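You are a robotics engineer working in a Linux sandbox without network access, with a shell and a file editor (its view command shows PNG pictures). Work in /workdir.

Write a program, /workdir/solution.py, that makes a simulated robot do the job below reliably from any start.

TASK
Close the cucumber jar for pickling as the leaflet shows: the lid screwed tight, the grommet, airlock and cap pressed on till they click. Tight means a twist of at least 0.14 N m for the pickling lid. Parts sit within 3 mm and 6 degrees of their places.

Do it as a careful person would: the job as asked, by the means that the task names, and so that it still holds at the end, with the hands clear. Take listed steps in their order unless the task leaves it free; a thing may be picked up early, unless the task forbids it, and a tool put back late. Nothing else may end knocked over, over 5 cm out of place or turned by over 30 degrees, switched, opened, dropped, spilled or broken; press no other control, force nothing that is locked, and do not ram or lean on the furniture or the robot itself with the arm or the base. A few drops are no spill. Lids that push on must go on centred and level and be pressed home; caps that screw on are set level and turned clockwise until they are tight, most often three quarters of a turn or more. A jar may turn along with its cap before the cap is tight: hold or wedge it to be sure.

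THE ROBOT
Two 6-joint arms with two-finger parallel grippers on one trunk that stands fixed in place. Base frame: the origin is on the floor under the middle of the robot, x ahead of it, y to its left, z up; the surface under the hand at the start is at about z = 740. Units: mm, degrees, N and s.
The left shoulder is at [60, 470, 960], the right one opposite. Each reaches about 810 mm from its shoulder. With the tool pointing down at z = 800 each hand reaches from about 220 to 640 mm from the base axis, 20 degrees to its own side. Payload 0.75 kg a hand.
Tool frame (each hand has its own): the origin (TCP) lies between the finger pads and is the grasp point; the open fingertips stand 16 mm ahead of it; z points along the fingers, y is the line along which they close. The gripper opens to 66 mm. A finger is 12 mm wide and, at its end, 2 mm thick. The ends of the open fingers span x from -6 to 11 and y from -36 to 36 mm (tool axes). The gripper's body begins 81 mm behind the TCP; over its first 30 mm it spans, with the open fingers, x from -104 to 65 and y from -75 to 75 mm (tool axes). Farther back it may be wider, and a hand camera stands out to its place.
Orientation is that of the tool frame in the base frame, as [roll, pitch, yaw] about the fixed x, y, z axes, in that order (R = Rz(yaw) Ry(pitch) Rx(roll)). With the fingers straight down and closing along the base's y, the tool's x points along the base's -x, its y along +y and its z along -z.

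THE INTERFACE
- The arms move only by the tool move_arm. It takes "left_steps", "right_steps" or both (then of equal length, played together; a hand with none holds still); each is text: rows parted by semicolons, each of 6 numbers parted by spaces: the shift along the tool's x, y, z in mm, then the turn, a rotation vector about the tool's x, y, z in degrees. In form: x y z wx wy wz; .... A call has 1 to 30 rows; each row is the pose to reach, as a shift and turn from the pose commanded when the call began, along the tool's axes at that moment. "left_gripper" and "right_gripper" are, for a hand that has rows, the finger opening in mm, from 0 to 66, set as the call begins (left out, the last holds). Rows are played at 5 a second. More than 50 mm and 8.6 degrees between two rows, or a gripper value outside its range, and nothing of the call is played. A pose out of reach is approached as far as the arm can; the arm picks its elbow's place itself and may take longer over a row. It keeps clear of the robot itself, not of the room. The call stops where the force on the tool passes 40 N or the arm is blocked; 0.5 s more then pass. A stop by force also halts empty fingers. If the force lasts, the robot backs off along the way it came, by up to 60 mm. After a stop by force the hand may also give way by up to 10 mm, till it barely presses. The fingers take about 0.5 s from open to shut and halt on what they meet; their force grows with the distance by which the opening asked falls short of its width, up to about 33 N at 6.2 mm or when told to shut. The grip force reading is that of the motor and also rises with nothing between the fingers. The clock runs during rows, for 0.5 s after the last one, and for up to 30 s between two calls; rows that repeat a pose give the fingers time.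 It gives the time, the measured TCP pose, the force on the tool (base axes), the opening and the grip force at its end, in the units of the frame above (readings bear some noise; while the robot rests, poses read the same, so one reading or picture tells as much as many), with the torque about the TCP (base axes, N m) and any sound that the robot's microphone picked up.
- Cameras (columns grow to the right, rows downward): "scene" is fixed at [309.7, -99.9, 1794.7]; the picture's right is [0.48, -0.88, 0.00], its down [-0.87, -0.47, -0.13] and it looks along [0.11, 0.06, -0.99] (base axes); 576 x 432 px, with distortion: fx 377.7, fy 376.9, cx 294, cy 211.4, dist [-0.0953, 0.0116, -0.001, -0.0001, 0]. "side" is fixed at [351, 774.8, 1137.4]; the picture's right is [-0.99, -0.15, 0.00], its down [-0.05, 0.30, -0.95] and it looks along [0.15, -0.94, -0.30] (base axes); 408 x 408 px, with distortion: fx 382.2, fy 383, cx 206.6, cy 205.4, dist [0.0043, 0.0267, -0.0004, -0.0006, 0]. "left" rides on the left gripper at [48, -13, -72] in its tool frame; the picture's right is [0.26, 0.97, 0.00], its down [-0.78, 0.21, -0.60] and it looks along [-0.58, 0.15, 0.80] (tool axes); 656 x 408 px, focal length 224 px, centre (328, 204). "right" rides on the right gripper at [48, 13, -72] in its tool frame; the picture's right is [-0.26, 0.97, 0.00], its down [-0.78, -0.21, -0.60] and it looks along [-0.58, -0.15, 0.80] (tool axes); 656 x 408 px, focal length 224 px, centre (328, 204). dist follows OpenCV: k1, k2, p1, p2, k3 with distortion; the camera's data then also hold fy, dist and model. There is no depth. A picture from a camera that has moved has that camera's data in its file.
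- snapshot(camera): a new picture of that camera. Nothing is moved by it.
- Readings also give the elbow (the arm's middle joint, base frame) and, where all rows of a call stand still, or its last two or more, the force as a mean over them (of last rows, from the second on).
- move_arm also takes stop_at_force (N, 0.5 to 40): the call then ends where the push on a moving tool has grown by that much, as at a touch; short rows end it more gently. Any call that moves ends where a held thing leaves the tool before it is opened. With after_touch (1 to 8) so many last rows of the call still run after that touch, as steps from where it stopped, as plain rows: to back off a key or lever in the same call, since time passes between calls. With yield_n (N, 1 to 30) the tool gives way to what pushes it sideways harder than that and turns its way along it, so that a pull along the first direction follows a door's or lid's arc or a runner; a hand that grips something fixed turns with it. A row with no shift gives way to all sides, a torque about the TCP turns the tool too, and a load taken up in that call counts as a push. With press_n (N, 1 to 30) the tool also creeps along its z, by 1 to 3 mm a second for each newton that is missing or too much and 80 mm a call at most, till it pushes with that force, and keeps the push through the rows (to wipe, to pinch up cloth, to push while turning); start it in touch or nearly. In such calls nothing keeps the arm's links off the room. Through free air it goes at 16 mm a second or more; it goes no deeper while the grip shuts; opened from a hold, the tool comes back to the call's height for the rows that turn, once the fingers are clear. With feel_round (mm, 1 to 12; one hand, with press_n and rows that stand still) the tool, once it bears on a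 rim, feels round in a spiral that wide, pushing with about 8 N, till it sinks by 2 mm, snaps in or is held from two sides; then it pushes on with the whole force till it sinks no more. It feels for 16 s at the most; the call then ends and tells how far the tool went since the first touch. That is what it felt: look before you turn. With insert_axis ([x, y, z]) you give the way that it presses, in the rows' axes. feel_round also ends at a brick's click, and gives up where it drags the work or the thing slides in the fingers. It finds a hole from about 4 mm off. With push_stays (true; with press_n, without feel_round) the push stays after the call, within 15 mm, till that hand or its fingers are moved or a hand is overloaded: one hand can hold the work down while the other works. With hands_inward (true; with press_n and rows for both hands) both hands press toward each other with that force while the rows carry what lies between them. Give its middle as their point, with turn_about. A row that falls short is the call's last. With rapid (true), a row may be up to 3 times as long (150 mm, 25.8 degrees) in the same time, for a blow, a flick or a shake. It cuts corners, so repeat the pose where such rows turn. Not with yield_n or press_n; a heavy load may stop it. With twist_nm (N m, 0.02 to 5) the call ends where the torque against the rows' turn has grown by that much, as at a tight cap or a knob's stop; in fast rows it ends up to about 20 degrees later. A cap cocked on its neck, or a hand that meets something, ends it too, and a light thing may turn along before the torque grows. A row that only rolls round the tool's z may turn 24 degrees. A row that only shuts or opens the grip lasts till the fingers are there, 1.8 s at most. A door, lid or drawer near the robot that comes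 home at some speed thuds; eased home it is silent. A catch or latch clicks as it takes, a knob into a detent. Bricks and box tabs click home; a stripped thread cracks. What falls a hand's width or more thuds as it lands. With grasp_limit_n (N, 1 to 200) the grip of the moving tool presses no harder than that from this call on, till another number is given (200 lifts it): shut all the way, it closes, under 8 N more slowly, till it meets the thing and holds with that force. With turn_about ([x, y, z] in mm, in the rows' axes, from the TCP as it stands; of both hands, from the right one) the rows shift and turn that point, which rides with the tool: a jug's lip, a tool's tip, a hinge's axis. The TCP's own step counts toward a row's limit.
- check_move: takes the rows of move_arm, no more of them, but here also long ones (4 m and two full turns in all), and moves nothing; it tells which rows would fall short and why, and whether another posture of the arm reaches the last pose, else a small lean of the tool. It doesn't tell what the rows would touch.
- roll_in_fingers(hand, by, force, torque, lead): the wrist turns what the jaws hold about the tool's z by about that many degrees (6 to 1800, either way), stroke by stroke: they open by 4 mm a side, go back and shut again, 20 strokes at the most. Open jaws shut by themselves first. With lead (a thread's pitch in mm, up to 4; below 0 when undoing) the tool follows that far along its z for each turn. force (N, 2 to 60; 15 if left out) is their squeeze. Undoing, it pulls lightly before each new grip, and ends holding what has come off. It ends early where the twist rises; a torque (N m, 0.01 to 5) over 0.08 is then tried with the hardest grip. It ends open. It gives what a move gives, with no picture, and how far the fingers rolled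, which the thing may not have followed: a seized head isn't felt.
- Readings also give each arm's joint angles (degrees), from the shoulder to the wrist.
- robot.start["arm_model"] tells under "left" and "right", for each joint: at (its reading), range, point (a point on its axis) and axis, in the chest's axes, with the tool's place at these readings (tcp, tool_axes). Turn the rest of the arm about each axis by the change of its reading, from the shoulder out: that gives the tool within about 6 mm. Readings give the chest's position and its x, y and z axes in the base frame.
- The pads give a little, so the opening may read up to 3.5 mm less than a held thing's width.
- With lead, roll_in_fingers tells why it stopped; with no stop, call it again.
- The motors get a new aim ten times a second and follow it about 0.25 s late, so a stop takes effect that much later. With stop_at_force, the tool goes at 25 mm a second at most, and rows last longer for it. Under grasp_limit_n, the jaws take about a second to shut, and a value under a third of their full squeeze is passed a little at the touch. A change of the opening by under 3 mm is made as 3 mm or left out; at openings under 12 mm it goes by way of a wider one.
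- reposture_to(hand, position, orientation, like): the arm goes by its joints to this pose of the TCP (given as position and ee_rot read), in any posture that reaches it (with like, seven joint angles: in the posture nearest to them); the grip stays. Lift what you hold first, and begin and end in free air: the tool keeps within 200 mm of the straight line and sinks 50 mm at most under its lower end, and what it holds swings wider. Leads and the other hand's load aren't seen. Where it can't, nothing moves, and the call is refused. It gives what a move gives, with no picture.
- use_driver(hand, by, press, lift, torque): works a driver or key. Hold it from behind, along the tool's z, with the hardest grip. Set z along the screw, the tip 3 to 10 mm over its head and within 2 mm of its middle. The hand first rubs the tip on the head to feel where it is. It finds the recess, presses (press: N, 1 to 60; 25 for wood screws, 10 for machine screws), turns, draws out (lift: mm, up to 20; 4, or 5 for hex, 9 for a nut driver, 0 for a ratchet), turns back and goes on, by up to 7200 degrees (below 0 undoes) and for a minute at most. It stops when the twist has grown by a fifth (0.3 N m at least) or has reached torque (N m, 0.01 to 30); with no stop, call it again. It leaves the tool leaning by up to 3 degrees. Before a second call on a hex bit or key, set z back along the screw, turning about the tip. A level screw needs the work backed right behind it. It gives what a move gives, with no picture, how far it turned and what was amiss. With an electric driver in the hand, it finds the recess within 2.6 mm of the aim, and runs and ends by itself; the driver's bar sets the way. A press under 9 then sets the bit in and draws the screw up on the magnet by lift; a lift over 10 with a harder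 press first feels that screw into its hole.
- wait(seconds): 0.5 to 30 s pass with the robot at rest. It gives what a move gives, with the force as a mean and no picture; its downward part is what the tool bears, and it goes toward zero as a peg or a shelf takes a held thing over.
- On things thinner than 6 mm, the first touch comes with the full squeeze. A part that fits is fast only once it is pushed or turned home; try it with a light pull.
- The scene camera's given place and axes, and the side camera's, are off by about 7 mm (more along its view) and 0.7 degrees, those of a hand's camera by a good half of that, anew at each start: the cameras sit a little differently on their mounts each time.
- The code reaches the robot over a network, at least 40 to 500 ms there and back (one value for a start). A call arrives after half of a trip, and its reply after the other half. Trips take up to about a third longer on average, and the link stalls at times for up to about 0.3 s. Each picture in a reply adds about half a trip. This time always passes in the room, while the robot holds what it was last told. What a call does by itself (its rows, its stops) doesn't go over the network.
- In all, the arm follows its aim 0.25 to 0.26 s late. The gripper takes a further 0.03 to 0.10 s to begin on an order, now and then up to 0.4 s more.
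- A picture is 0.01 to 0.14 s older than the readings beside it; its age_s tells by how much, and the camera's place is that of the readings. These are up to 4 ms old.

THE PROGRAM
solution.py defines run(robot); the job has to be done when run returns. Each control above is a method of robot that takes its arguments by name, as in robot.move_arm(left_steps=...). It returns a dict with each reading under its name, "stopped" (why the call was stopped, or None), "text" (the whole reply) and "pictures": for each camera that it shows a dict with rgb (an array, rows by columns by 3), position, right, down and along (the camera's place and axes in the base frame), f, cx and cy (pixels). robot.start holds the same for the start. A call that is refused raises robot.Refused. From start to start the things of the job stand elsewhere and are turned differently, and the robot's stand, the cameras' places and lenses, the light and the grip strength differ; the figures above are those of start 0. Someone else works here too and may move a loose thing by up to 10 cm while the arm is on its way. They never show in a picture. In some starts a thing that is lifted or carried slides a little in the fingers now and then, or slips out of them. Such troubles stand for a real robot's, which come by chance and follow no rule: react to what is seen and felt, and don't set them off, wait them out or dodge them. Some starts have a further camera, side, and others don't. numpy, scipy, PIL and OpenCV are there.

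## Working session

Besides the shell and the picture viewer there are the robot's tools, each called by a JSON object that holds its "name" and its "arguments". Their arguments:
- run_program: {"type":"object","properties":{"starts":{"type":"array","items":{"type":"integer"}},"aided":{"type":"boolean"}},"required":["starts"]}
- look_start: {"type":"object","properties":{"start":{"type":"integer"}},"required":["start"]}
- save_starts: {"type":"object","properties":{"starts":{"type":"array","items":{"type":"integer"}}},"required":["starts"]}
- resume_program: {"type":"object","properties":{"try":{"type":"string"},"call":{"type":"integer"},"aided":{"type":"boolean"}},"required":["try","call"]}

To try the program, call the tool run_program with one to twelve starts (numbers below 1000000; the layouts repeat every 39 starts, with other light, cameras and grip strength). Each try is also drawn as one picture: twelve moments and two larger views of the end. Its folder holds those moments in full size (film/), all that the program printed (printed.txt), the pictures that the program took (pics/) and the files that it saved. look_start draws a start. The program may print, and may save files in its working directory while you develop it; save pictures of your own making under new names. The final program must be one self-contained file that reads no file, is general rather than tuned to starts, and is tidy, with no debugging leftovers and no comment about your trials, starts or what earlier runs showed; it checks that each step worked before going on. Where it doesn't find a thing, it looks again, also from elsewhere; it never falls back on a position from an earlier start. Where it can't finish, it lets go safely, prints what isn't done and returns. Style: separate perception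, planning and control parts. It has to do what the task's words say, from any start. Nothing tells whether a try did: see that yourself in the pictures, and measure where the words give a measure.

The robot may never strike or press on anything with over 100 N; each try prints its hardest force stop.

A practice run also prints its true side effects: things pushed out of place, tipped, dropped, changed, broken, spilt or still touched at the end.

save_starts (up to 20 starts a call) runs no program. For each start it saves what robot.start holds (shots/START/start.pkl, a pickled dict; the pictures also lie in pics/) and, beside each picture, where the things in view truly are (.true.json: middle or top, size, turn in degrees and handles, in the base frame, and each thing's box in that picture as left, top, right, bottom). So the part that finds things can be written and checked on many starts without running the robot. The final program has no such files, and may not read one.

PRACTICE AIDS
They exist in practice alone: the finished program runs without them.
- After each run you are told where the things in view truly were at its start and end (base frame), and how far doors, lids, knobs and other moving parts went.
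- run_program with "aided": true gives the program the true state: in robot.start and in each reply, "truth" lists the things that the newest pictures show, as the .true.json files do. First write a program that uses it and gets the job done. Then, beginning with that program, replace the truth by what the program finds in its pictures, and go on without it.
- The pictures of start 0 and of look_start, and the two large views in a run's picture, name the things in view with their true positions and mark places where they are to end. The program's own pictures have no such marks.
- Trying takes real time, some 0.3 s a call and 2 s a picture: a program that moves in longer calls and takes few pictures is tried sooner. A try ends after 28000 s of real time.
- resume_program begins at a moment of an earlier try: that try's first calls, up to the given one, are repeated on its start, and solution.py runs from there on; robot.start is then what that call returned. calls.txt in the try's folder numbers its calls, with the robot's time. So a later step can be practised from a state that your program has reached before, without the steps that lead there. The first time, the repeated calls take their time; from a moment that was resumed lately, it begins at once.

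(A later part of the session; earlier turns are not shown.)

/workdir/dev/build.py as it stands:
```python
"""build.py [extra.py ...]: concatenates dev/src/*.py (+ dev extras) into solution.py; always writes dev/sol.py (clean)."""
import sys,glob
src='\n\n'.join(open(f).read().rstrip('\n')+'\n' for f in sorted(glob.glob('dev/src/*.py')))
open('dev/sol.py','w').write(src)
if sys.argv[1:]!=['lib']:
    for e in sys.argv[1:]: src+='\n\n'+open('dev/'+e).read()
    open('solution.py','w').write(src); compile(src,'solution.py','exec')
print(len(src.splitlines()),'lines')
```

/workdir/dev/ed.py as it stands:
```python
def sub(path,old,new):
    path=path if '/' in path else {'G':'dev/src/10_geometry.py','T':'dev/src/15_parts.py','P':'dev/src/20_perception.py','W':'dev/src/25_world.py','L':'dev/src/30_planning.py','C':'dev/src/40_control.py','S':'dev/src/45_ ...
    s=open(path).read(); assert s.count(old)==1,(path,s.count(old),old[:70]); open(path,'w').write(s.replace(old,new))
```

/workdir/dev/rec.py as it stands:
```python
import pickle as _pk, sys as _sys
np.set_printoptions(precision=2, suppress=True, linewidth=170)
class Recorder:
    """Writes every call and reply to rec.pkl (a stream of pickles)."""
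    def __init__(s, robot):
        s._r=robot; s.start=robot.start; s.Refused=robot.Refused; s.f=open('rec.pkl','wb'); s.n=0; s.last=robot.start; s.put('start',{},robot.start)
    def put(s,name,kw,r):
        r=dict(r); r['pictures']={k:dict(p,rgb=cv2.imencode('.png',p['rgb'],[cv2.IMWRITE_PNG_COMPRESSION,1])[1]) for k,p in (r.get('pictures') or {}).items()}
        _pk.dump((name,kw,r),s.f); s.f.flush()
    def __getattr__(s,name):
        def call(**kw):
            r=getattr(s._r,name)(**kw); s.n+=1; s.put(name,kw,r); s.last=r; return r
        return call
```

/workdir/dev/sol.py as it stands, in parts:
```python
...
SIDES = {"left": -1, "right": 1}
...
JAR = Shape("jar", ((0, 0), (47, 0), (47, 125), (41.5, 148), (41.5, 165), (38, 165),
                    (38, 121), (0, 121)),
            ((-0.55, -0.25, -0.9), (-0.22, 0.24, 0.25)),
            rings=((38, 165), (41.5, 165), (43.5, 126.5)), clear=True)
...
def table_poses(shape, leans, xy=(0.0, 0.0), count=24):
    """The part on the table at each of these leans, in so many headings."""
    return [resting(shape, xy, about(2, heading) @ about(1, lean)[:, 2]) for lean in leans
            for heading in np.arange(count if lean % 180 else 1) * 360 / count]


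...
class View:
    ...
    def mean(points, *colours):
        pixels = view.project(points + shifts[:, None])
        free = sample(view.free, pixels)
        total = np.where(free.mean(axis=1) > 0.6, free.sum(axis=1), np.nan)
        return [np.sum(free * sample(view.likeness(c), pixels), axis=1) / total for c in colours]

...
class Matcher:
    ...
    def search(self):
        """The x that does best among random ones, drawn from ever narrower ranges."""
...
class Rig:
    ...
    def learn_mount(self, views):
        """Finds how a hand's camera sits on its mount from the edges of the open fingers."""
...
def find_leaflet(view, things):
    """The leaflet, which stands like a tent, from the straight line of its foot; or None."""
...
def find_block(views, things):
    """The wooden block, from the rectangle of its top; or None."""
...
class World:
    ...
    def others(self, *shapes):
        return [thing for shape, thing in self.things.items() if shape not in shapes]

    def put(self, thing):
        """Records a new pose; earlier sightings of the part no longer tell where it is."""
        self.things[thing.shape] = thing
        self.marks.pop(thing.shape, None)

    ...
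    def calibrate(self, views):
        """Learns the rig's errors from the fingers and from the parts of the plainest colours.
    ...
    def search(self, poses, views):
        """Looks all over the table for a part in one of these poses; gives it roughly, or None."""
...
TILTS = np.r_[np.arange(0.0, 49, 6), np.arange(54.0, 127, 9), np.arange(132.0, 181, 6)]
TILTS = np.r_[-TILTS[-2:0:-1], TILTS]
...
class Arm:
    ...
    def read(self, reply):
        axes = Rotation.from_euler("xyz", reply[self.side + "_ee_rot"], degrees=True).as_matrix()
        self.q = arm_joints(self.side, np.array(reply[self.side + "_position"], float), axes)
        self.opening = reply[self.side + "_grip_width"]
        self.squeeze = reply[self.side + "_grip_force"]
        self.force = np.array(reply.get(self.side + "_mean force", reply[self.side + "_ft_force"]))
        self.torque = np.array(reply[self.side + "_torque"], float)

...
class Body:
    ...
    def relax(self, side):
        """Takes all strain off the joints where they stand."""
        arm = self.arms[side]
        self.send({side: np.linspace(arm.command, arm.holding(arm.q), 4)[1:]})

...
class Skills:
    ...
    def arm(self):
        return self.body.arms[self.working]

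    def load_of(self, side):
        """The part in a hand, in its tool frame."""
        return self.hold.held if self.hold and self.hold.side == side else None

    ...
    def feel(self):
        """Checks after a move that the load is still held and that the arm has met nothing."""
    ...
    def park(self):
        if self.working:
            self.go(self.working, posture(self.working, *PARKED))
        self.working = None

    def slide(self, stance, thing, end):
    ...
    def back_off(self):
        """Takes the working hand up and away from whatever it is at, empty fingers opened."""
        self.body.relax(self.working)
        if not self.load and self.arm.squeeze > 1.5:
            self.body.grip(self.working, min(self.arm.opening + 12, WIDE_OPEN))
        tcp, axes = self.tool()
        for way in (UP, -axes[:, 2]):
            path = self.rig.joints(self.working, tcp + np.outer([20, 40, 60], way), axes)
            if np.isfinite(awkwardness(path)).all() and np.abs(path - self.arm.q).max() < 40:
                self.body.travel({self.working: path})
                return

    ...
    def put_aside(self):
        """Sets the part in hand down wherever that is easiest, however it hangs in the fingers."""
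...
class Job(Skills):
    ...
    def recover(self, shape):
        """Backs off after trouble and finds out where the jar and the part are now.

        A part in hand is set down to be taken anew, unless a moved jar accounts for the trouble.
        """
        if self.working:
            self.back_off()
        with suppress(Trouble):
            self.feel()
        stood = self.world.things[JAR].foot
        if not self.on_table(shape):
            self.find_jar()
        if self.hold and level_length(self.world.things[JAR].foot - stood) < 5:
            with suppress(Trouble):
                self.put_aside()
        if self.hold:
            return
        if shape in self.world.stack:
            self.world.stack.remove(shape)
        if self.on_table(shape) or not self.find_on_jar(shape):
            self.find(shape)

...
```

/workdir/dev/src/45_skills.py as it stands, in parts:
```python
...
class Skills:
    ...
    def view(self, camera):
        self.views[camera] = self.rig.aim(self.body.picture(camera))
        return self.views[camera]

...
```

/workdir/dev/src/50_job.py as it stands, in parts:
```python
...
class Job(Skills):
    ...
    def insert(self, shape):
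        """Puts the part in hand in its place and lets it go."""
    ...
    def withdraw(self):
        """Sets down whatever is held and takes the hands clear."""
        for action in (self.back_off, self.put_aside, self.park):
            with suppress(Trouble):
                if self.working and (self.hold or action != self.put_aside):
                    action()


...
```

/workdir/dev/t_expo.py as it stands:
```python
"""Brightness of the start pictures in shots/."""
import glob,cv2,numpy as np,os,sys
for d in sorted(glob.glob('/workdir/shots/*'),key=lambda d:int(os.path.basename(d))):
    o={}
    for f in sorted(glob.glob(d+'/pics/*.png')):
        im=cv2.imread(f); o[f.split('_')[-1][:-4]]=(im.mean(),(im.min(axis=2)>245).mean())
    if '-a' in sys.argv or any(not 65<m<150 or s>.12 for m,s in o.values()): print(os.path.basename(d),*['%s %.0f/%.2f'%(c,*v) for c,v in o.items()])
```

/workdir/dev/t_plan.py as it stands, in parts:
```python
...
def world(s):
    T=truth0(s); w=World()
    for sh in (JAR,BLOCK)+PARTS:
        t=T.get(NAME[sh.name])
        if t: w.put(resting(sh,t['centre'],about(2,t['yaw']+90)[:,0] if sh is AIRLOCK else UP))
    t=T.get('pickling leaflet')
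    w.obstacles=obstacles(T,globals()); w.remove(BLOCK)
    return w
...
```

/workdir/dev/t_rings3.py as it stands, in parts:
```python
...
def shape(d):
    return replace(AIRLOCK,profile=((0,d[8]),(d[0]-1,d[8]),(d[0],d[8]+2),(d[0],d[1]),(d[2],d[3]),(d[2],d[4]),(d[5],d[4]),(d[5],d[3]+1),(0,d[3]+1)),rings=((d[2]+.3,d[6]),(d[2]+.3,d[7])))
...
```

{"name": "save_starts", "arguments": {"starts": [1060,1061,1062,1063,1064,1065,1066,1067,1068,1069,1070,1071,1072,1073,1074,1075,1076,1077,1078,1079]}}

```text
shots/1060: start.pkl, pics/000_scene.true.json, pics/000_right.true.json, pics/000_left.true.json, pics/000_side.true.json
shots/1061: start.pkl, pics/000_scene.true.json, pics/000_right.true.json, pics/000_left.true.json, pics/000_side.true.json
shots/1062: start.pkl, pics/000_scene.true.json, pics/000_right.true.json, pics/000_left.true.json, pics/000_side.true.json
shots/1063: start.pkl, pics/000_scene.true.json, pics/000_right.true.json, pics/000_left.true.json, pics/000_side.true.json
shots/1064: start.pkl, pics/000_scene.true.json, pics/000_right.true.json, pics/000_left.true.json, pics/000_side.true.json
shots/1065: start.pkl, pics/000_scene.true.json, pics/000_right.true.json, pics/000_left.true.json, pics/000_side.true.json
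shots/1066: start.pkl, pics/000_scene.true.json, pics/000_right.true.json, pics/000_left.true.json, pics/000_side.true.json
shots/1067: start.pkl, pics/000_scene.true.json, pics/000_right.true.json, pics/000_left.true.json, pics/000_side.true.json
shots/1068: start.pkl, pics/000_scene.true.json, pics/000_right.true.json, pics/000_left.true.json, pics/000_side.true.json
shots/1069: start.pkl, pics/000_scene.true.json, pics/000_right.true.json, pics/000_left.true.json, pics/000_side.true.json
shots/1070: start.pkl, pics/000_scene.true.json, pics/000_right.true.json, pics/000_left.true.json, pics/000_side.true.json
shots/1071: start.pkl, pics/000_scene.true.json, pics/000_right.true.json, pics/000_left.true.json, pics/000_side.true.json
shots/1072: start.pkl, pics/000_scene.true.json, pics/000_right.true.json, pics/000_left.true.json, pics/000_side.true.json
shots/1073: start.pkl, pics/000_scene.true.json, pics/000_right.true.json, pics/000_left.true.json, pics/000_side.true.json
shots/1074: start.pkl, pics/000_scene.true.json, pics/000_right.true.json, pics/000_left.true.json, pics/000_side.true.json
shots/1075: start.pkl, pics/000_scene.true.json, pics/000_right.true.json, pics/000_left.true.json, pics/000_side.true.json
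shots/1076: start.pkl, pics/000_scene.true.json, pics/000_right.true.json, pics/000_left.true.json, pics/000_side.true.json
shots/1077: start.pkl, pics/000_scene.true.json, pics/000_right.true.json, pics/000_left.true.json, pics/000_side.true.json
shots/1078: start.pkl, pics/000_scene.true.json, pics/000_right.true.json, pics/000_left.true.json, pics/000_side.true.json
shots/1079: start.pkl, pics/000_scene.true.json, pics/000_right.true.json, pics/000_left.true.json, pics/000_side.true.json
```

{"name": "save_starts", "arguments": {"starts": [1080,1081,1082,1083,1084,1085,1086,1087,1088,1089,1090,1091,1092,1093,1094,1095,1096,1097,1098,1099]}}

```text
shots/1080: start.pkl, pics/000_scene.true.json, pics/000_right.true.json, pics/000_left.true.json, pics/000_side.true.json
shots/1081: start.pkl, pics/000_scene.true.json, pics/000_right.true.json, pics/000_left.true.json, pics/000_side.true.json
shots/1082: start.pkl, pics/000_scene.true.json, pics/000_right.true.json, pics/000_left.true.json, pics/000_side.true.json
shots/1083: start.pkl, pics/000_scene.true.json, pics/000_right.true.json, pics/000_left.true.json, pics/000_side.true.json
shots/1084: start.pkl, pics/000_scene.true.json, pics/000_right.true.json, pics/000_left.true.json, pics/000_side.true.json
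shots/1085: start.pkl, pics/000_scene.true.json, pics/000_right.true.json, pics/000_left.true.json, pics/000_side.true.json
shots/1086: start.pkl, pics/000_scene.true.json, pics/000_right.true.json, pics/000_left.true.json, pics/000_side.true.json
shots/1087: start.pkl, pics/000_scene.true.json, pics/000_right.true.json, pics/000_left.true.json, pics/000_side.true.json
shots/1088: start.pkl, pics/000_scene.true.json, pics/000_right.true.json, pics/000_left.true.json, pics/000_side.true.json
shots/1089: start.pkl, pics/000_scene.true.json, pics/000_right.true.json, pics/000_left.true.json, pics/000_side.true.json
shots/1090: start.pkl, pics/000_scene.true.json, pics/000_right.true.json, pics/000_left.true.json, pics/000_side.true.json
shots/1091: start.pkl, pics/000_scene.true.json, pics/000_right.true.json, pics/000_left.true.json, pics/000_side.true.json
shots/1092: start.pkl, pics/000_scene.true.json, pics/000_right.true.json, pics/000_left.true.json, pics/000_side.true.json
shots/1093: start.pkl, pics/000_scene.true.json, pics/000_right.true.json, pics/000_left.true.json, pics/000_side.true.json
shots/1094: start.pkl, pics/000_scene.true.json, pics/000_right.true.json, pics/000_left.true.json, pics/000_side.true.json
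shots/1095: start.pkl, pics/000_scene.true.json, pics/000_right.true.json, pics/000_left.true.json, pics/000_side.true.json
shots/1096: start.pkl, pics/000_scene.true.json, pics/000_right.true.json, pics/000_left.true.json, pics/000_side.true.json
shots/1097: start.pkl, pics/000_scene.true.json, pics/000_right.true.json, pics/000_left.true.json, pics/000_side.true.json
shots/1098: start.pkl, pics/000_scene.true.json, pics/000_right.true.json, pics/000_left.true.json, pics/000_side.true.json
shots/1099: start.pkl, pics/000_scene.true.json, pics/000_right.true.json, pics/000_left.true.json, pics/000_side.true.json
```

```bash
cd /workdir; python3 dev/t_expo.py; ls shots/*/pics/*side.png | wc -l; ls shots | wc -l
```

```text
13 left 118/0.04 right 118/0.00 scene 124/0.00 side 152/0.10
44 left 241/0.68 right 89/0.00 scene 117/0.01 side 117/0.00
1016 left 117/0.01 right 155/0.10 scene 127/0.00 side 137/0.05
1062 left 125/0.08 right 118/0.00 scene 134/0.00 side 159/0.00
1071 left 86/0.00 right 172/0.23 scene 112/0.00 side 95/0.00
139
139
```

```bash
cd /workdir && python3 - <<'E'
import cv2,numpy as np
ims=[cv2.imread(f'/workdir/shots/{s}/pics/000_{c}.png') for s,c in ((1071,'right'),(1016,'right'),(44,'scene'),(1071,'scene'))]
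ims=[cv2.resize(i,(656,408)) for i in ims]
cv2.imwrite('/tmp/m.png',np.vstack([np.hstack(ims[:2]),np.hstack(ims[2:])]))
E
python3 dev/t_expo.py -a | awk '{split($3,a,"/"); split($5,b,"/"); print int(a[1]/10)*10; print int(b[1]/10)*10}' | sort -n | uniq -c
```

```text
      4 70
     22 80
     70 90
     90 100
     61 110
     21 120
      7 130
      1 150
      1 170
      1 240
```

View /tmp/m.png

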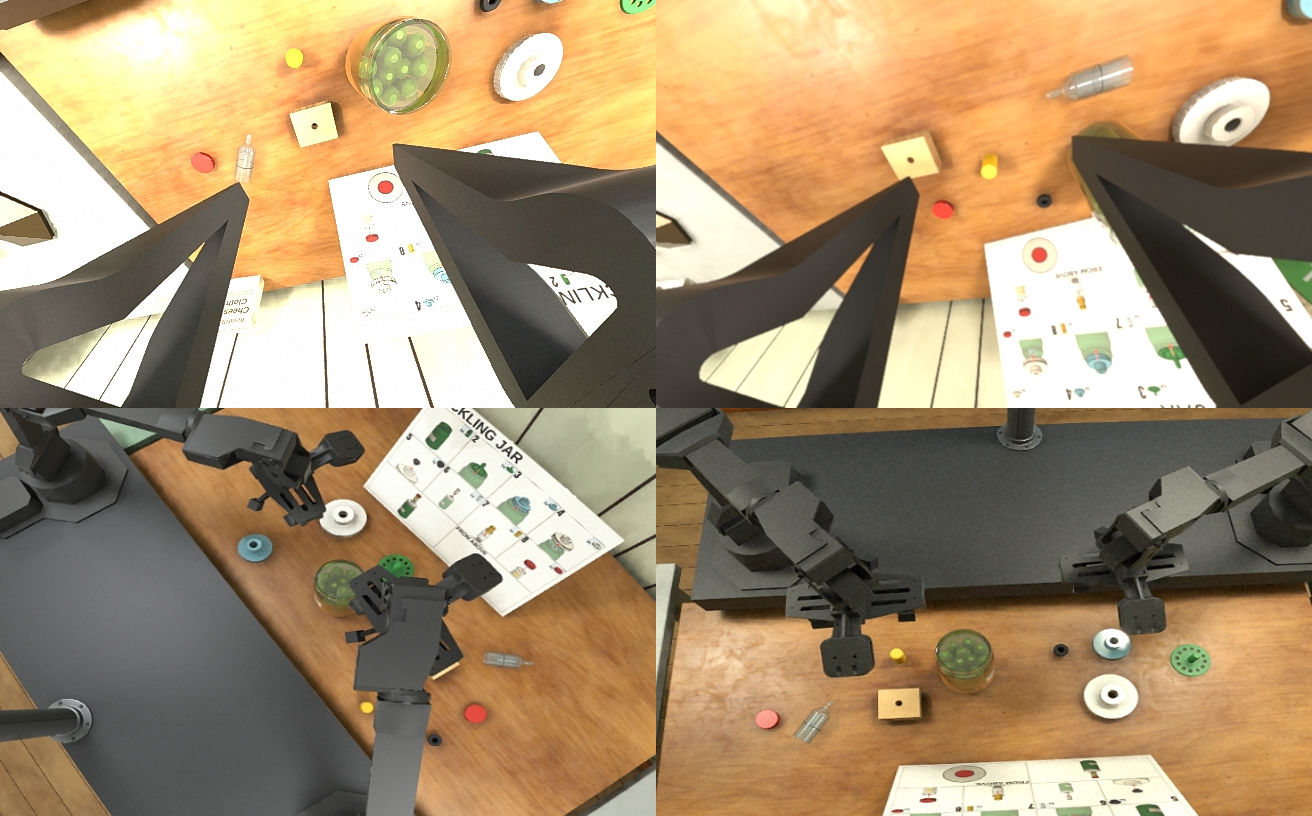

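```bash
cd /workdir; for s in 40 42; do echo "== $s"; grep "CHECKPOINT\|TROUBLE\|PICK\|SLID\|DROP\|IDENT\|END" runs/030_start$s/log.txt | cut -c1-140; done
```

```text
== 40
 19  34.9 CHECKPOINT press call 19
 19  34.9 PICK press right tilt 0 head 65 cost 0.5 [342.9 -25.3 759.2]
 76  99.9 CHECKPOINT weight call 76
 76  99.9 PICK weight right tilt 6 head 40 cost 1.0 [ 536.9 -136.2  756.8]
 78 102.9 TROUBLE the weight is not where it was
 86 112.2 IDENT weight 2 ('lean 0 head 0', array([547.5, -54.2, 756.6]))
 86 112.2 PICK weight right tilt 18 head 15 cost 1.7 [547.5 -54.2 756.6]
119 155.2 CHECKPOINT lid call 119
119 155.2 PICK lid left tilt -6 head 320 cost 0.9 [438.5 138.2 757.8]
138 185.5 PICK lid right tilt -6 head 65 cost 0.9 [330.1   0.6 757.8]
219 311.5 CHECKPOINT grommet call 219
219 311.5 PICK grommet right tilt -18 head 315 cost 1.5 [ 365.3 -263.3  748.2]
232 334.7 SLID [-0.1  0.1  0.6] 0.3 deg
259 366.0 CHECKPOINT airlock call 259
259 366.0 PICK airlock right tilt 42 head 0 cost 3.5 [ 330.3 -357.2  756.5]
270 393.4 TROUBLE the airlock is no longer in the fingers as it was taken
272 396.8 TROUBLE the airlock has slipped out of the fingers
278 405.4 IDENT airlock 2 ('lean 90 head -55', array([ 347.2, -386. ,  755.6]))
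278 405.4 PICK airlock right tilt 42 head 10 cost 5.3 [ 347.2 -386.   755.6]
291 442.8 SLID [ 1.1  0.7 -1.5] 1.1 deg
312 467.1 CHECKPOINT float call 312
312 467.1 PICK float right tilt 0 head 30 cost 0.8 [ 516.1 -281.5  760.8]
342 502.4 CHECKPOINT cap call 342
342 502.4 PICK cap right tilt -6 head 115 cost 1.2 [ 296.9 -149.4  746. ]
352 519.8 SLID [0.6 0.1 4.7] 0.5 deg
392 568.4 END rss 216 cpu 81
== 42
 19  38.5 CHECKPOINT press call 19
 19  38.5 PICK press left tilt 12 head 275 cost 1.3 [325.2 205.7 759.2]
 38  72.1 TROUBLE the press is held in a way that does not reach the jar
 57 102.2 IDENT press 1 ('lean 0 head 0', array([391.3,  98.1, 758.8]))
 61 108.7 IDENT press 2 ('lean 0 head 0', array([391.3,  98. , 758.9]))
 61 108.7 PICK press right tilt 24 head 50 cost 1.8 [391.3  98.  758.9]
 88 153.3 SLID [1.7 0.2 3.4] 0.4 deg
 94 161.0 CHECKPOINT weight call 94
 94 161.0 PICK weight left tilt 24 head 255 cost 3.4 [323.5 408.9 756.8]
105 182.4 SLID [ 0.1 -0.2  3.6] 2.0 deg
150 237.9 CHECKPOINT lid call 150
150 237.9 PICK lid left tilt 24 head 295 cost 2.1 [513.2 231.6 757.8]
159 252.2 TROUBLE the arm did not get there: stopped in row 4 (left hand): the held thing left the tool; the commanded pose is now the measu
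161 255.1 TROUBLE the lid has slipped out of the fingers
167 262.7 IDENT lid 2 ('lean 0 head 0', array([512.2, 227. , 757.4]))
167 262.7 PICK lid left tilt 24 head 5 cost 2.1 [512.2 227.  757.4]
240 395.6 CHECKPOINT grommet call 240
240 395.6 PICK grommet right tilt 18 head 60 cost 1.7 [ 465.6 -381.3  748.2]
255 419.8 SLID [-0.3 -0.   0.2] 0.1 deg
284 457.7 CHECKPOINT airlock call 284
284 457.7 PICK airlock right tilt 72 head 0 cost 0.8 [ 486.4 -268.   756.5]
298 490.7 SLID [0.9 1.1 0.1] 0.9 deg
320 520.0 CHECKPOINT float call 320
320 520.0 PICK float right tilt 30 head 130 cost 3.3 [ 280.6 -127.8  760.8]
351 562.1 CHECKPOINT cap call 351
351 562.1 PICK cap right tilt 24 head 90 cost 2.0 [323.3 -26.6 746. ]
399 629.4 END rss 217 cpu 58
```

```bash
cd /workdir && for f in runs/02[01679]_*/log.txt runs/030_*/log.txt; do python3 - "$f" <<'E'
import sys,re
f=sys.argv[1]; L=open(f).read().splitlines(); held=None; seen=set()
for i,l in enumerate(L):
    w=l.split()
    if len(w)>3 and w[2]=='PICK': part=w[3]
    if len(w)>2 and w[2]=='HELD': held=i; g0=None
    if len(w)>2 and w[2] in('LEAVE','LOWERED'): held=None
    if held and len(w)>3 and w[2]=='mv':
        m=re.search(r' g ([\d.]+) ([\d.]+)',l); g=float(m.group(1)); g0=g0 or g
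        if g<g0-6 or 'left the tool' in l or 'thud' in l:
            k=sum(' mv ' in x for x in L[held:i+1])
            print(f[5:16],part,'move',k,'after grasp',' '.join(w[:1]+w[4:])[:60],'thud' if 'thud' in l else '', 'left' if 'left the tool' in l else ''); held=None
        elif g>g0+3: held=None
E
done
```

```text
021_start10 weight move 2 after grasp 91 12 p [451.9 -18.2 961.4] F [-1.6 -2.3 -1.3] tz 0.02 g 0.0 thud left
021_start11 grommet move 7 after grasp 170 2 p [395.4 113.2 949.8] F [0.1 0.8 1.3] tz 0.03 g 23.7 1  left
021_start15 grommet move 1 after grasp 172 4 p [366.4 76.7 822.8] F [ 1.2 -1.1 -2. ] tz -0.01 g 12.  left
021_start9/ grommet move 9 after grasp 182 2 p [ 343.2 -138. 946.6] F [0.6 0.4 0.4] tz 0.03 g 24.1   left
026_start19 weight move 2 after grasp 81 14 p [333.4 -5.4 837.7] F [2.2 2.1 0.2] tz 0.01 g 0.0 21.  left
026_start22 weight move 1 after grasp 108 4 p [331.9 -17.9 833.7] F [-0.4 0.8 -2.7] tz 0.02 g 0.0   left
027_start15 airlock move 1 after grasp 330 4 p [ 569.1 -334.9 816.3] F [ 4. 1.4 -0.6] tz 0.05 g 0.0  left
027_start21 lid move 1 after grasp 102 4 p [508.5 35.5 831.2] F [ 1.1 0.9 -1.1] tz 0.05 g 0.0 2  left
027_start22 grommet move 2 after grasp 197 9 p [ 379.5 -219.1 1043.8] F [-0.2 -0.4 -1.3] tz -0.06 g thud left
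030_start40 airlock move 2 after grasp 271 3 p [ 349.3 -387.4 806.6] F [-0.1 0.1 -0.9] tz 0.02 g 0.  left
030_start42 lid move 1 after grasp 159 4 p [515.9 228.8 835.2] F [-0.3 -1. -2.2] tz 0.0 g 0.0 2  left
```

```bash
cd /workdir && cat > /tmp/e2.py <<'E'
import sys; sys.path.insert(0,'/workdir/dev')
from ed import sub
sub('P','''    def without_picture(self):''','''    @property
    def dazzled(self):
        return np.mean(self.image.min(axis=2) > 245) > 0.5

    def without_picture(self):''')
sub('W','''        self.things, self.marks, self.stack, self.obstacles = {}, {}, [JAR], []
''','''        self.things, self.marks, self.stack, self.obstacles = {}, {}, [JAR], []
        self.hands = []            # those that have a camera to work by
''')
sub('W','''        for camera in rig.values:
            own = [view for view in views if view.camera == camera]
''','''        self.hands = [side for side in SIDES if sum(view.camera == side for view in views) > 2]
        views = self.usable(views)
        for camera in self.hands + ["scene"]:
            own = [view for view in views if view.camera == camera]
''')
E
grep -n "SIDES" dev/src/30_planning.py dev/src/45_skills.py dev/src/50_job.py dev/src/25_world.py; cat dev/mock.py | head -60; cat dev/t_plan.py | head -30
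```

```text
dev/src/30_planning.py:170:        for balls, pointer in ((FORELINK_BALLS, SIDES[side] * axes[..., 2]), (HINDLINK_BALLS, UP)):
dev/src/30_planning.py:214:        for side, grip, tilt in product(SIDES, grips if unusual else grips[:1], TILTS):
dev/src/30_planning.py:226:                   for arm, tilt in product(SIDES, TILTS[np.abs(TILTS) < 50])]
dev/src/30_planning.py:234:        for arm, tilt in product(SIDES, TILTS[np.abs(TILTS) < 50]):
dev/src/45_skills.py:10:    s = SIDES[side]
dev/src/45_skills.py:138:                self.body.travel({side: [posture(side, *pose, lift)] for side in SIDES})
dev/src/45_skills.py:139:                views += map(self.body.picture, ["scene"] if pose is PARKED else SIDES)
dev/src/45_skills.py:157:        sides = [side for side in SIDES if not self.load_of(side)]
dev/src/45_skills.py:185:        for side, inward in product(SIDES, (0.0, 0.2, 0.4, 0.7)):
dev/src/25_world.py:107:            if camera in SIDES:
"""Offline smoke test: crude kinematic robot, perception replaced by truth. python3 dev/mock.py 0 1 2 [-v]"""
import sys,os,pickle,traceback,time,io
sys.path.insert(0,'dev'); from load import *
G={'__name__':'solution'}; exec(compile(open('solution.py').read(),'solution.py','exec'),G); globals().update({k:v for k,v in G.items() if not k.startswith('__')})
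NM={'cucumber jar':JAR,'pickle press':PRESS,'pickling weight':WEIGHT,'pickling lid':LID,'grommet':GROMMET,'airlock':AIRLOCK,'airlock float':FLOAT,'airlock cap':CAP,'airlock block':BLOCK}
SEATZ={PRESS:862,WEIGHT:865.5,LID:899,GROMMET:920,AIRLOCK:918,FLOAT:950,CAP:1001}
class Mock:
    class Refused(Exception): pass
    def __init__(s,n):
        s.start=pickle.load(open(f'shots/{n}/start.pkl','rb')); T=truth0(n); s.t=0; s.calls=0; s.pics=0; s.things={}; s.rnd=np.random.default_rng(n)
        for k,sh in NM.items():
            if k in T:
                t=T[k]; ax=about(2,t['yaw']+90)[:,0] if t.get('tilt',0)>45 else UP
                s.things[sh]=resting(sh,t['centre'],ax)
        L=T.get('pickling leaflet'); aw=about(2,L['yaw']+90)[:,0] if L else None
        s.obst=obstacles(T,G); s.things.pop(BLOCK,0)
        s.q={};s.P={};s.R={};s.g={};s.held={};s.F={};s.tq={};s.turn=0;s.clicked=set();s.hit=set()
        for side in SIDES:
            q=np.delete(s.start[side+'_joint angles'],2); s.q[side]=q; s.P[side],s.R[side]=arm_chain(side,q+gravity_lead(q))[2:]; s.g[side]=66.; s.held[side]=None; s.F[side]=np.zeros(3); s.tq[side]=np.zeros(3)
    def on(s,t): return np.linalg.norm(t.foot[:2]-s.things[JAR].foot[:2])<20 and t.shape is not JAR
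    def move_arm(s,**k):
        s.calls+=1; stop=None; text=''; n=0
        for side in SIDES:
            if side+'_steps' not in k: continue
            rows=np.array([r.split() for r in k[side+'_steps'].split(';')],float); n=len(rows); assert n<=30 and np.isfinite(rows).all(),'rows'
            d=np.vstack([np.zeros(6),rows]); Rs=turn(d[:,3:]); rel=rotvec_of(np.swapaxes(Rs[:-1],1,2)@Rs[1:])
            if np.linalg.norm(np.diff(d[:,:3],axis=0),axis=1).max()>50 or np.linalg.norm(rel,axis=1).max()>8.6: raise s.Refused('row too long %s %s'%(np.linalg.norm(np.diff(d[:,:3],axis=0),axis=1).max(),np.linalg.norm(rel,axis=1).max()))
            tcp,ax=arm_chain(side,s.q[side])[2:]
            if side+'_gripper' in k:
                g=k[side+'_gripper']; assert 0<=g<=66; h=s.held[side]
                if h and g>s.g[side]+1:
                    t=s.things[h.shape]; s.held[side]=None
                    if s.on(t): s.things[h.shape]=Thing(h.shape,np.r_[(t if h.shape in (PRESS,WEIGHT,FLOAT) else s.things[JAR]).foot[:2],s.seat(h.shape)])
                    else: s.things[h.shape]=resting(h.shape,t.middle,UP if t.axis[2]>.9 else t.axis)
                if not s.held[side]:
                    was=s.g[side]; s.g[side]=g
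                    for sh,t in s.things.items():
                        if sh in GRIPS and g<2*GRIPS[sh][0].radius-3<was and np.linalg.norm(t.at(GRIPS[sh][0].height)-tcp-ax@[2.5,0,12])<(9.5 if sh is not AIRLOCK else 22) and not (s.held[side] and sh is PRESS):
                            s.held[side]=t.seen_from(tcp,ax); s.g[side]=2*GRIPS[sh][0].radius-1
            P0,R0=s.P[side],s.R[side]
            for row in rows:
                s.P[side],s.R[side]=P0+R0@row[:3],R0@turn(row[3:]); c=arm_joints(side,s.P[side],s.R[side]); assert np.isfinite(c).all(),'out of reach'
                c=c-gravity_lead(s.q[side]*.3+c*.7)+s.rnd.normal(size=6)*[.05,.05,.1,.12,.12,.1]; q0=s.q[side]; q=np.clip(q0,c-JOINT_FRICTION,c+JOINT_FRICTION)
                tcp,ax=arm_chain(side,q)[2:]; h=s.held[side]; depth=0; top=None
                if h:
                    t=h.carried(tcp,ax); depth=s.seat(h.shape)-t.foot[2] if s.on(t) else 740-t.hull()[...,2].min(); top=h.shape
                elif s.g[side]<30:
                    tip=tcp+ax@[3,0,18]; st=[t for t in s.things.values() if s.on(t) and np.linalg.norm(tip[:2]-t.foot[:2])<35 and s.g[side]<2*GRIPS[t.shape][0].radius-3]
                    if st: t=max(st,key=lambda t:t.at(t.shape.height)[2]); depth=t.at(t.shape.height)[2]-tip[2]; top=t.shape
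                s.F[side]=np.zeros(3); s.tq[side]=np.zeros(3)
                if depth>0:
                    s.F[side]=UP*min(depth*(2 if depth<8 else 1),38); q=arm_joints(side,tcp+depth*UP,ax) if depth<4 else (q0 if top is not LID else arm_joints(side,tcp+depth*UP,ax))
                    if top in (GROMMET,AIRLOCK,CAP) and s.F[side][2]>16 and top not in s.clicked and (top is AIRLOCK or not h): s.clicked.add(top); text='sound: click'
                s.q[side]=q
                if h:
                    s.things[h.shape]=t=h.carried(*arm_chain(side,q)[2:])
                    if h.shape is LID and s.on(t) and t.foot[2]<902:
                        s.turn=min(s.turn-rotvec_of(arm_chain(side,q)[3]@arm_chain(side,q0)[3].T)[2],440)
                        if s.turn==440:
                            s.tq[side]=UP*.32
from t_survey import *
SEAT={PRESS:121,WEIGHT:124,LID:151,GROMMET:178,AIRLOCK:177,FLOAT:240,CAP:260}
RISE={PRESS:65,WEIGHT:60,LID:35,GROMMET:35,AIRLOCK:45,FLOAT:50,CAP:35}
def world(s):
    T=truth0(s); w=World()
    for sh in (JAR,BLOCK)+PARTS:
        t=T.get(NAME[sh.name])
        if t: w.put(resting(sh,t['centre'],about(2,t['yaw']+90)[:,0] if sh is AIRLOCK else UP))
    t=T.get('pickling leaflet')
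    w.obstacles=obstacles(T,globals()); w.remove(BLOCK)
    return w
def tilt(st): return round(float(np.degrees(np.arctan2(-st.held.axis[0],-st.held.axis[2]))))
if __name__=='__main__':
  for s in (map(int,sys.argv[1:]) if sys.argv[1:] else range(39)):
    w=world(s); P=Planner(w); out=[]; t0=time.time()
    for sh in PARTS:
        goal=Thing(sh,w.things[JAR].at(SEAT[sh])); o=sh.name[:2]+':'
        try:
          while sh in w.things:
            st,to=P.first_leg(w.things[sh],goal,RISE[sh]); rise=RISE[sh] if to is goal else HOVER; e=P.headed(st,to,rise); o+='%s%d%s'%(st.side[0],tilt(st),'' if st.cost<8 else '[%.0f]'%st.cost)
            q0=P.joints(st,w.things[sh],HOVER); w.remove(sh); P.route(st.side,q0,P.joints(e,to,rise),st.grip.opening,st.held); w.put(to)
            if to is goal: o+='(%.1f)'%e.cost; break
        except Trouble as e: o+='!'+str(e)[:12]
        w.put(goal); w.stack.append(sh); out.append(o.ljust(17))
    print(s,'%.0fs'%(time.time()-t0),*out)
```

```bash
cd /workdir && cat > /tmp/e2.py <<'E'
import sys; sys.path.insert(0,'/workdir/dev')
from ed import sub
sub('P','''def wood_tone(views):''','''def taken_by(camera, views):
    return [view for view in views if view.camera == camera]


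def dazzled(views):
    """Whether one camera's pictures are too washed out to work by."""
    return np.mean([view.image.min(axis=2) > 245 for view in views]) > 0.5


def wood_tone(views):''')
sub('W','''        self.things, self.marks, self.stack, self.obstacles = {}, {}, [JAR], []
''','''        self.things, self.marks, self.stack, self.obstacles = {}, {}, [JAR], []
        self.hands = list(SIDES)   # those whose cameras can be worked by
''')
sub('W','''        for camera in rig.values:
            own = [view for view in views if view.camera == camera]
            rig.wood[camera] = wood_tone(own)
            if camera in SIDES:
                rig.learn_mount(own)
''','''        for camera in self.hands + ["scene"]:
            rig.wood[camera] = wood_tone(taken_by(camera, views))
        for side in self.hands:
            rig.learn_mount(taken_by(side, views))
''')
sub('L','''        for side, grip, tilt in product(SIDES, grips if unusual else grips[:1], TILTS):''','''        for side, grip, tilt in product(self.world.hands, grips if unusual else grips[:1], TILTS):''')
sub('L','''                   for arm, tilt in product(SIDES, TILTS[np.abs(TILTS) < 50])]''','''                   for arm, tilt in product(self.world.hands, DOWNWARD_TILTS)]''')
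sub('L','''        for arm, tilt in product(SIDES, TILTS[np.abs(TILTS) < 50]):''','''        for arm, tilt in product(self.world.hands, DOWNWARD_TILTS):''')
sub('L','''TILTS = np.r_[-TILTS[-2:0:-1], TILTS]
''','''TILTS = np.r_[-TILTS[-2:0:-1], TILTS]
DOWNWARD_TILTS = TILTS[np.abs(TILTS) < 50]
''')
sub('S','''        views = []
        for lift in (0.0, 50.0):''','''        world, views = self.world, []
        for lift in (0.0, 50.0):''')
sub('S','''            if self.world.calibrate(views):
                break
''','''            world.hands = [side for side in SIDES if not dazzled(taken_by(side, views))]
            views = [view for view in views if view.camera in world.hands + ["scene"]]
            if world.calibrate(views):
                break
''')
sub('S','''            if shape not in self.world.things:
                if thing := self.world.search(table_poses(shape, shape.leans[:1]), views):
                    self.world.put(thing)
        things = self.world.others()
        found = find_leaflet(self.views["scene"], things), find_block(views, things)
        self.world.obstacles = list(filter(None, found))
''','''            if shape not in world.things:
                if thing := world.search(table_poses(shape, shape.leans[:1]), views):
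                    world.put(thing)
        found = find_leaflet(self.views["scene"], world.others()), find_block(views, world.others())
        world.obstacles = list(filter(None, found))
''')
sub('S','''        sides = [side for side in SIDES if not self.load_of(side)]''','''        sides = [side for side in self.world.hands if not self.load_of(side)]''')
sub('S','''product(SIDES, (0.0, 0.2, 0.4, 0.7))''','''product(self.world.hands, (0.0, 0.2, 0.4, 0.7))''')
sub('J','''        for action in (self.back_off, self.put_aside, self.park):
            with suppress(Trouble):
                if self.working and (self.hold or action != self.put_aside):
                    action()
''','''        actions = [self.back_off] * bool(self.working) + [self.put_aside] * 2 + [self.park]
        for action in actions:
            with suppress(Trouble, self.body.robot.Refused):
                if self.hold or action != self.put_aside:
                    action()
''')
sub('J','''not done: x''' if 0 else '''        print(f"Stopped: {trouble}. Not done: {', '.join(shape.name for shape in undone)}.")
    job.withdraw()''','''        print(f"Stopped: {trouble}. Not done: {', '.join(shape.name for shape in undone)}.")
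    finally:
        job.withdraw()''')
E
python3 /tmp/e2.py && python3 dev/build.py lib && grep -n "def withdraw" -A12 dev/src/50_job.py
```

```text
2351 lines
367:    def withdraw(self):
368-        """Sets down whatever is held and takes the hands clear."""
369-        actions = [self.back_off] * bool(self.working) + [self.put_aside] * 2 + [self.park]
370-        for action in actions:
371-            with suppress(Trouble, self.body.robot.Refused):
372-                if self.hold or action != self.put_aside:
373-                    action()
374-
375-
376-def run(robot):
377-    job, undone = Job(robot), list(PARTS)
378-    try:
379-        job.take_stock()
```

```bash
cd /workdir && cat > /tmp/e3.py <<'E'
import sys; sys.path.insert(0,'/workdir/dev')
from ed import sub
sub('J','''        actions = [self.back_off] * bool(self.working) + [self.put_aside] * 2 + [self.park]
        for action in actions:
            with suppress(Trouble, self.body.robot.Refused):
                if self.hold or action != self.put_aside:
                    action()
''','''        mishaps = Trouble, self.body.robot.Refused
        with suppress(*mishaps):
            self.back_off()
        with suppress(*mishaps):
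            if self.hold:
                self.put_aside()
        with suppress(*mishaps):
            self.park()
        if self.hold:
            print(f"The {self.hold.held.shape.name} is still held: it could not be set down.")
''')
sub('J','''        if self.working:
            self.back_off()
        with suppress(Trouble):
            self.feel()''','''        self.back_off()
        with suppress(Trouble):
            self.feel()''')
sub('S','''        self.body.relax(self.working)
        if not self.load and self.arm.squeeze > 1.5:''','''        if not self.working:
            return
        self.body.relax(self.working)
        if not self.load and self.arm.squeeze > 1.5:''')
E
python3 /tmp/e3.py && python3 dev/build.py rec.py dbg.py && cp dev/sol.py dev/sol_031.py && timeout 500 python3 dev/mock.py 3 2>&1 | tail -12
```

```text
2454 lines
press: in place
weight: in place
lid: tight, with a twist of 0.32 N m read at the wrist
lid: in place
grommet: in place
airlock: in place
float: in place
cap: in place
3 ok sim 400 calls 221 pics 67 cpu 18 on 7 clicks 3 turn 440 [(179, 'lid', np.float32(0.35)), (190, 'lid', np.float32(0.2)), (218, 'lid', np.float32(0.25))]
```

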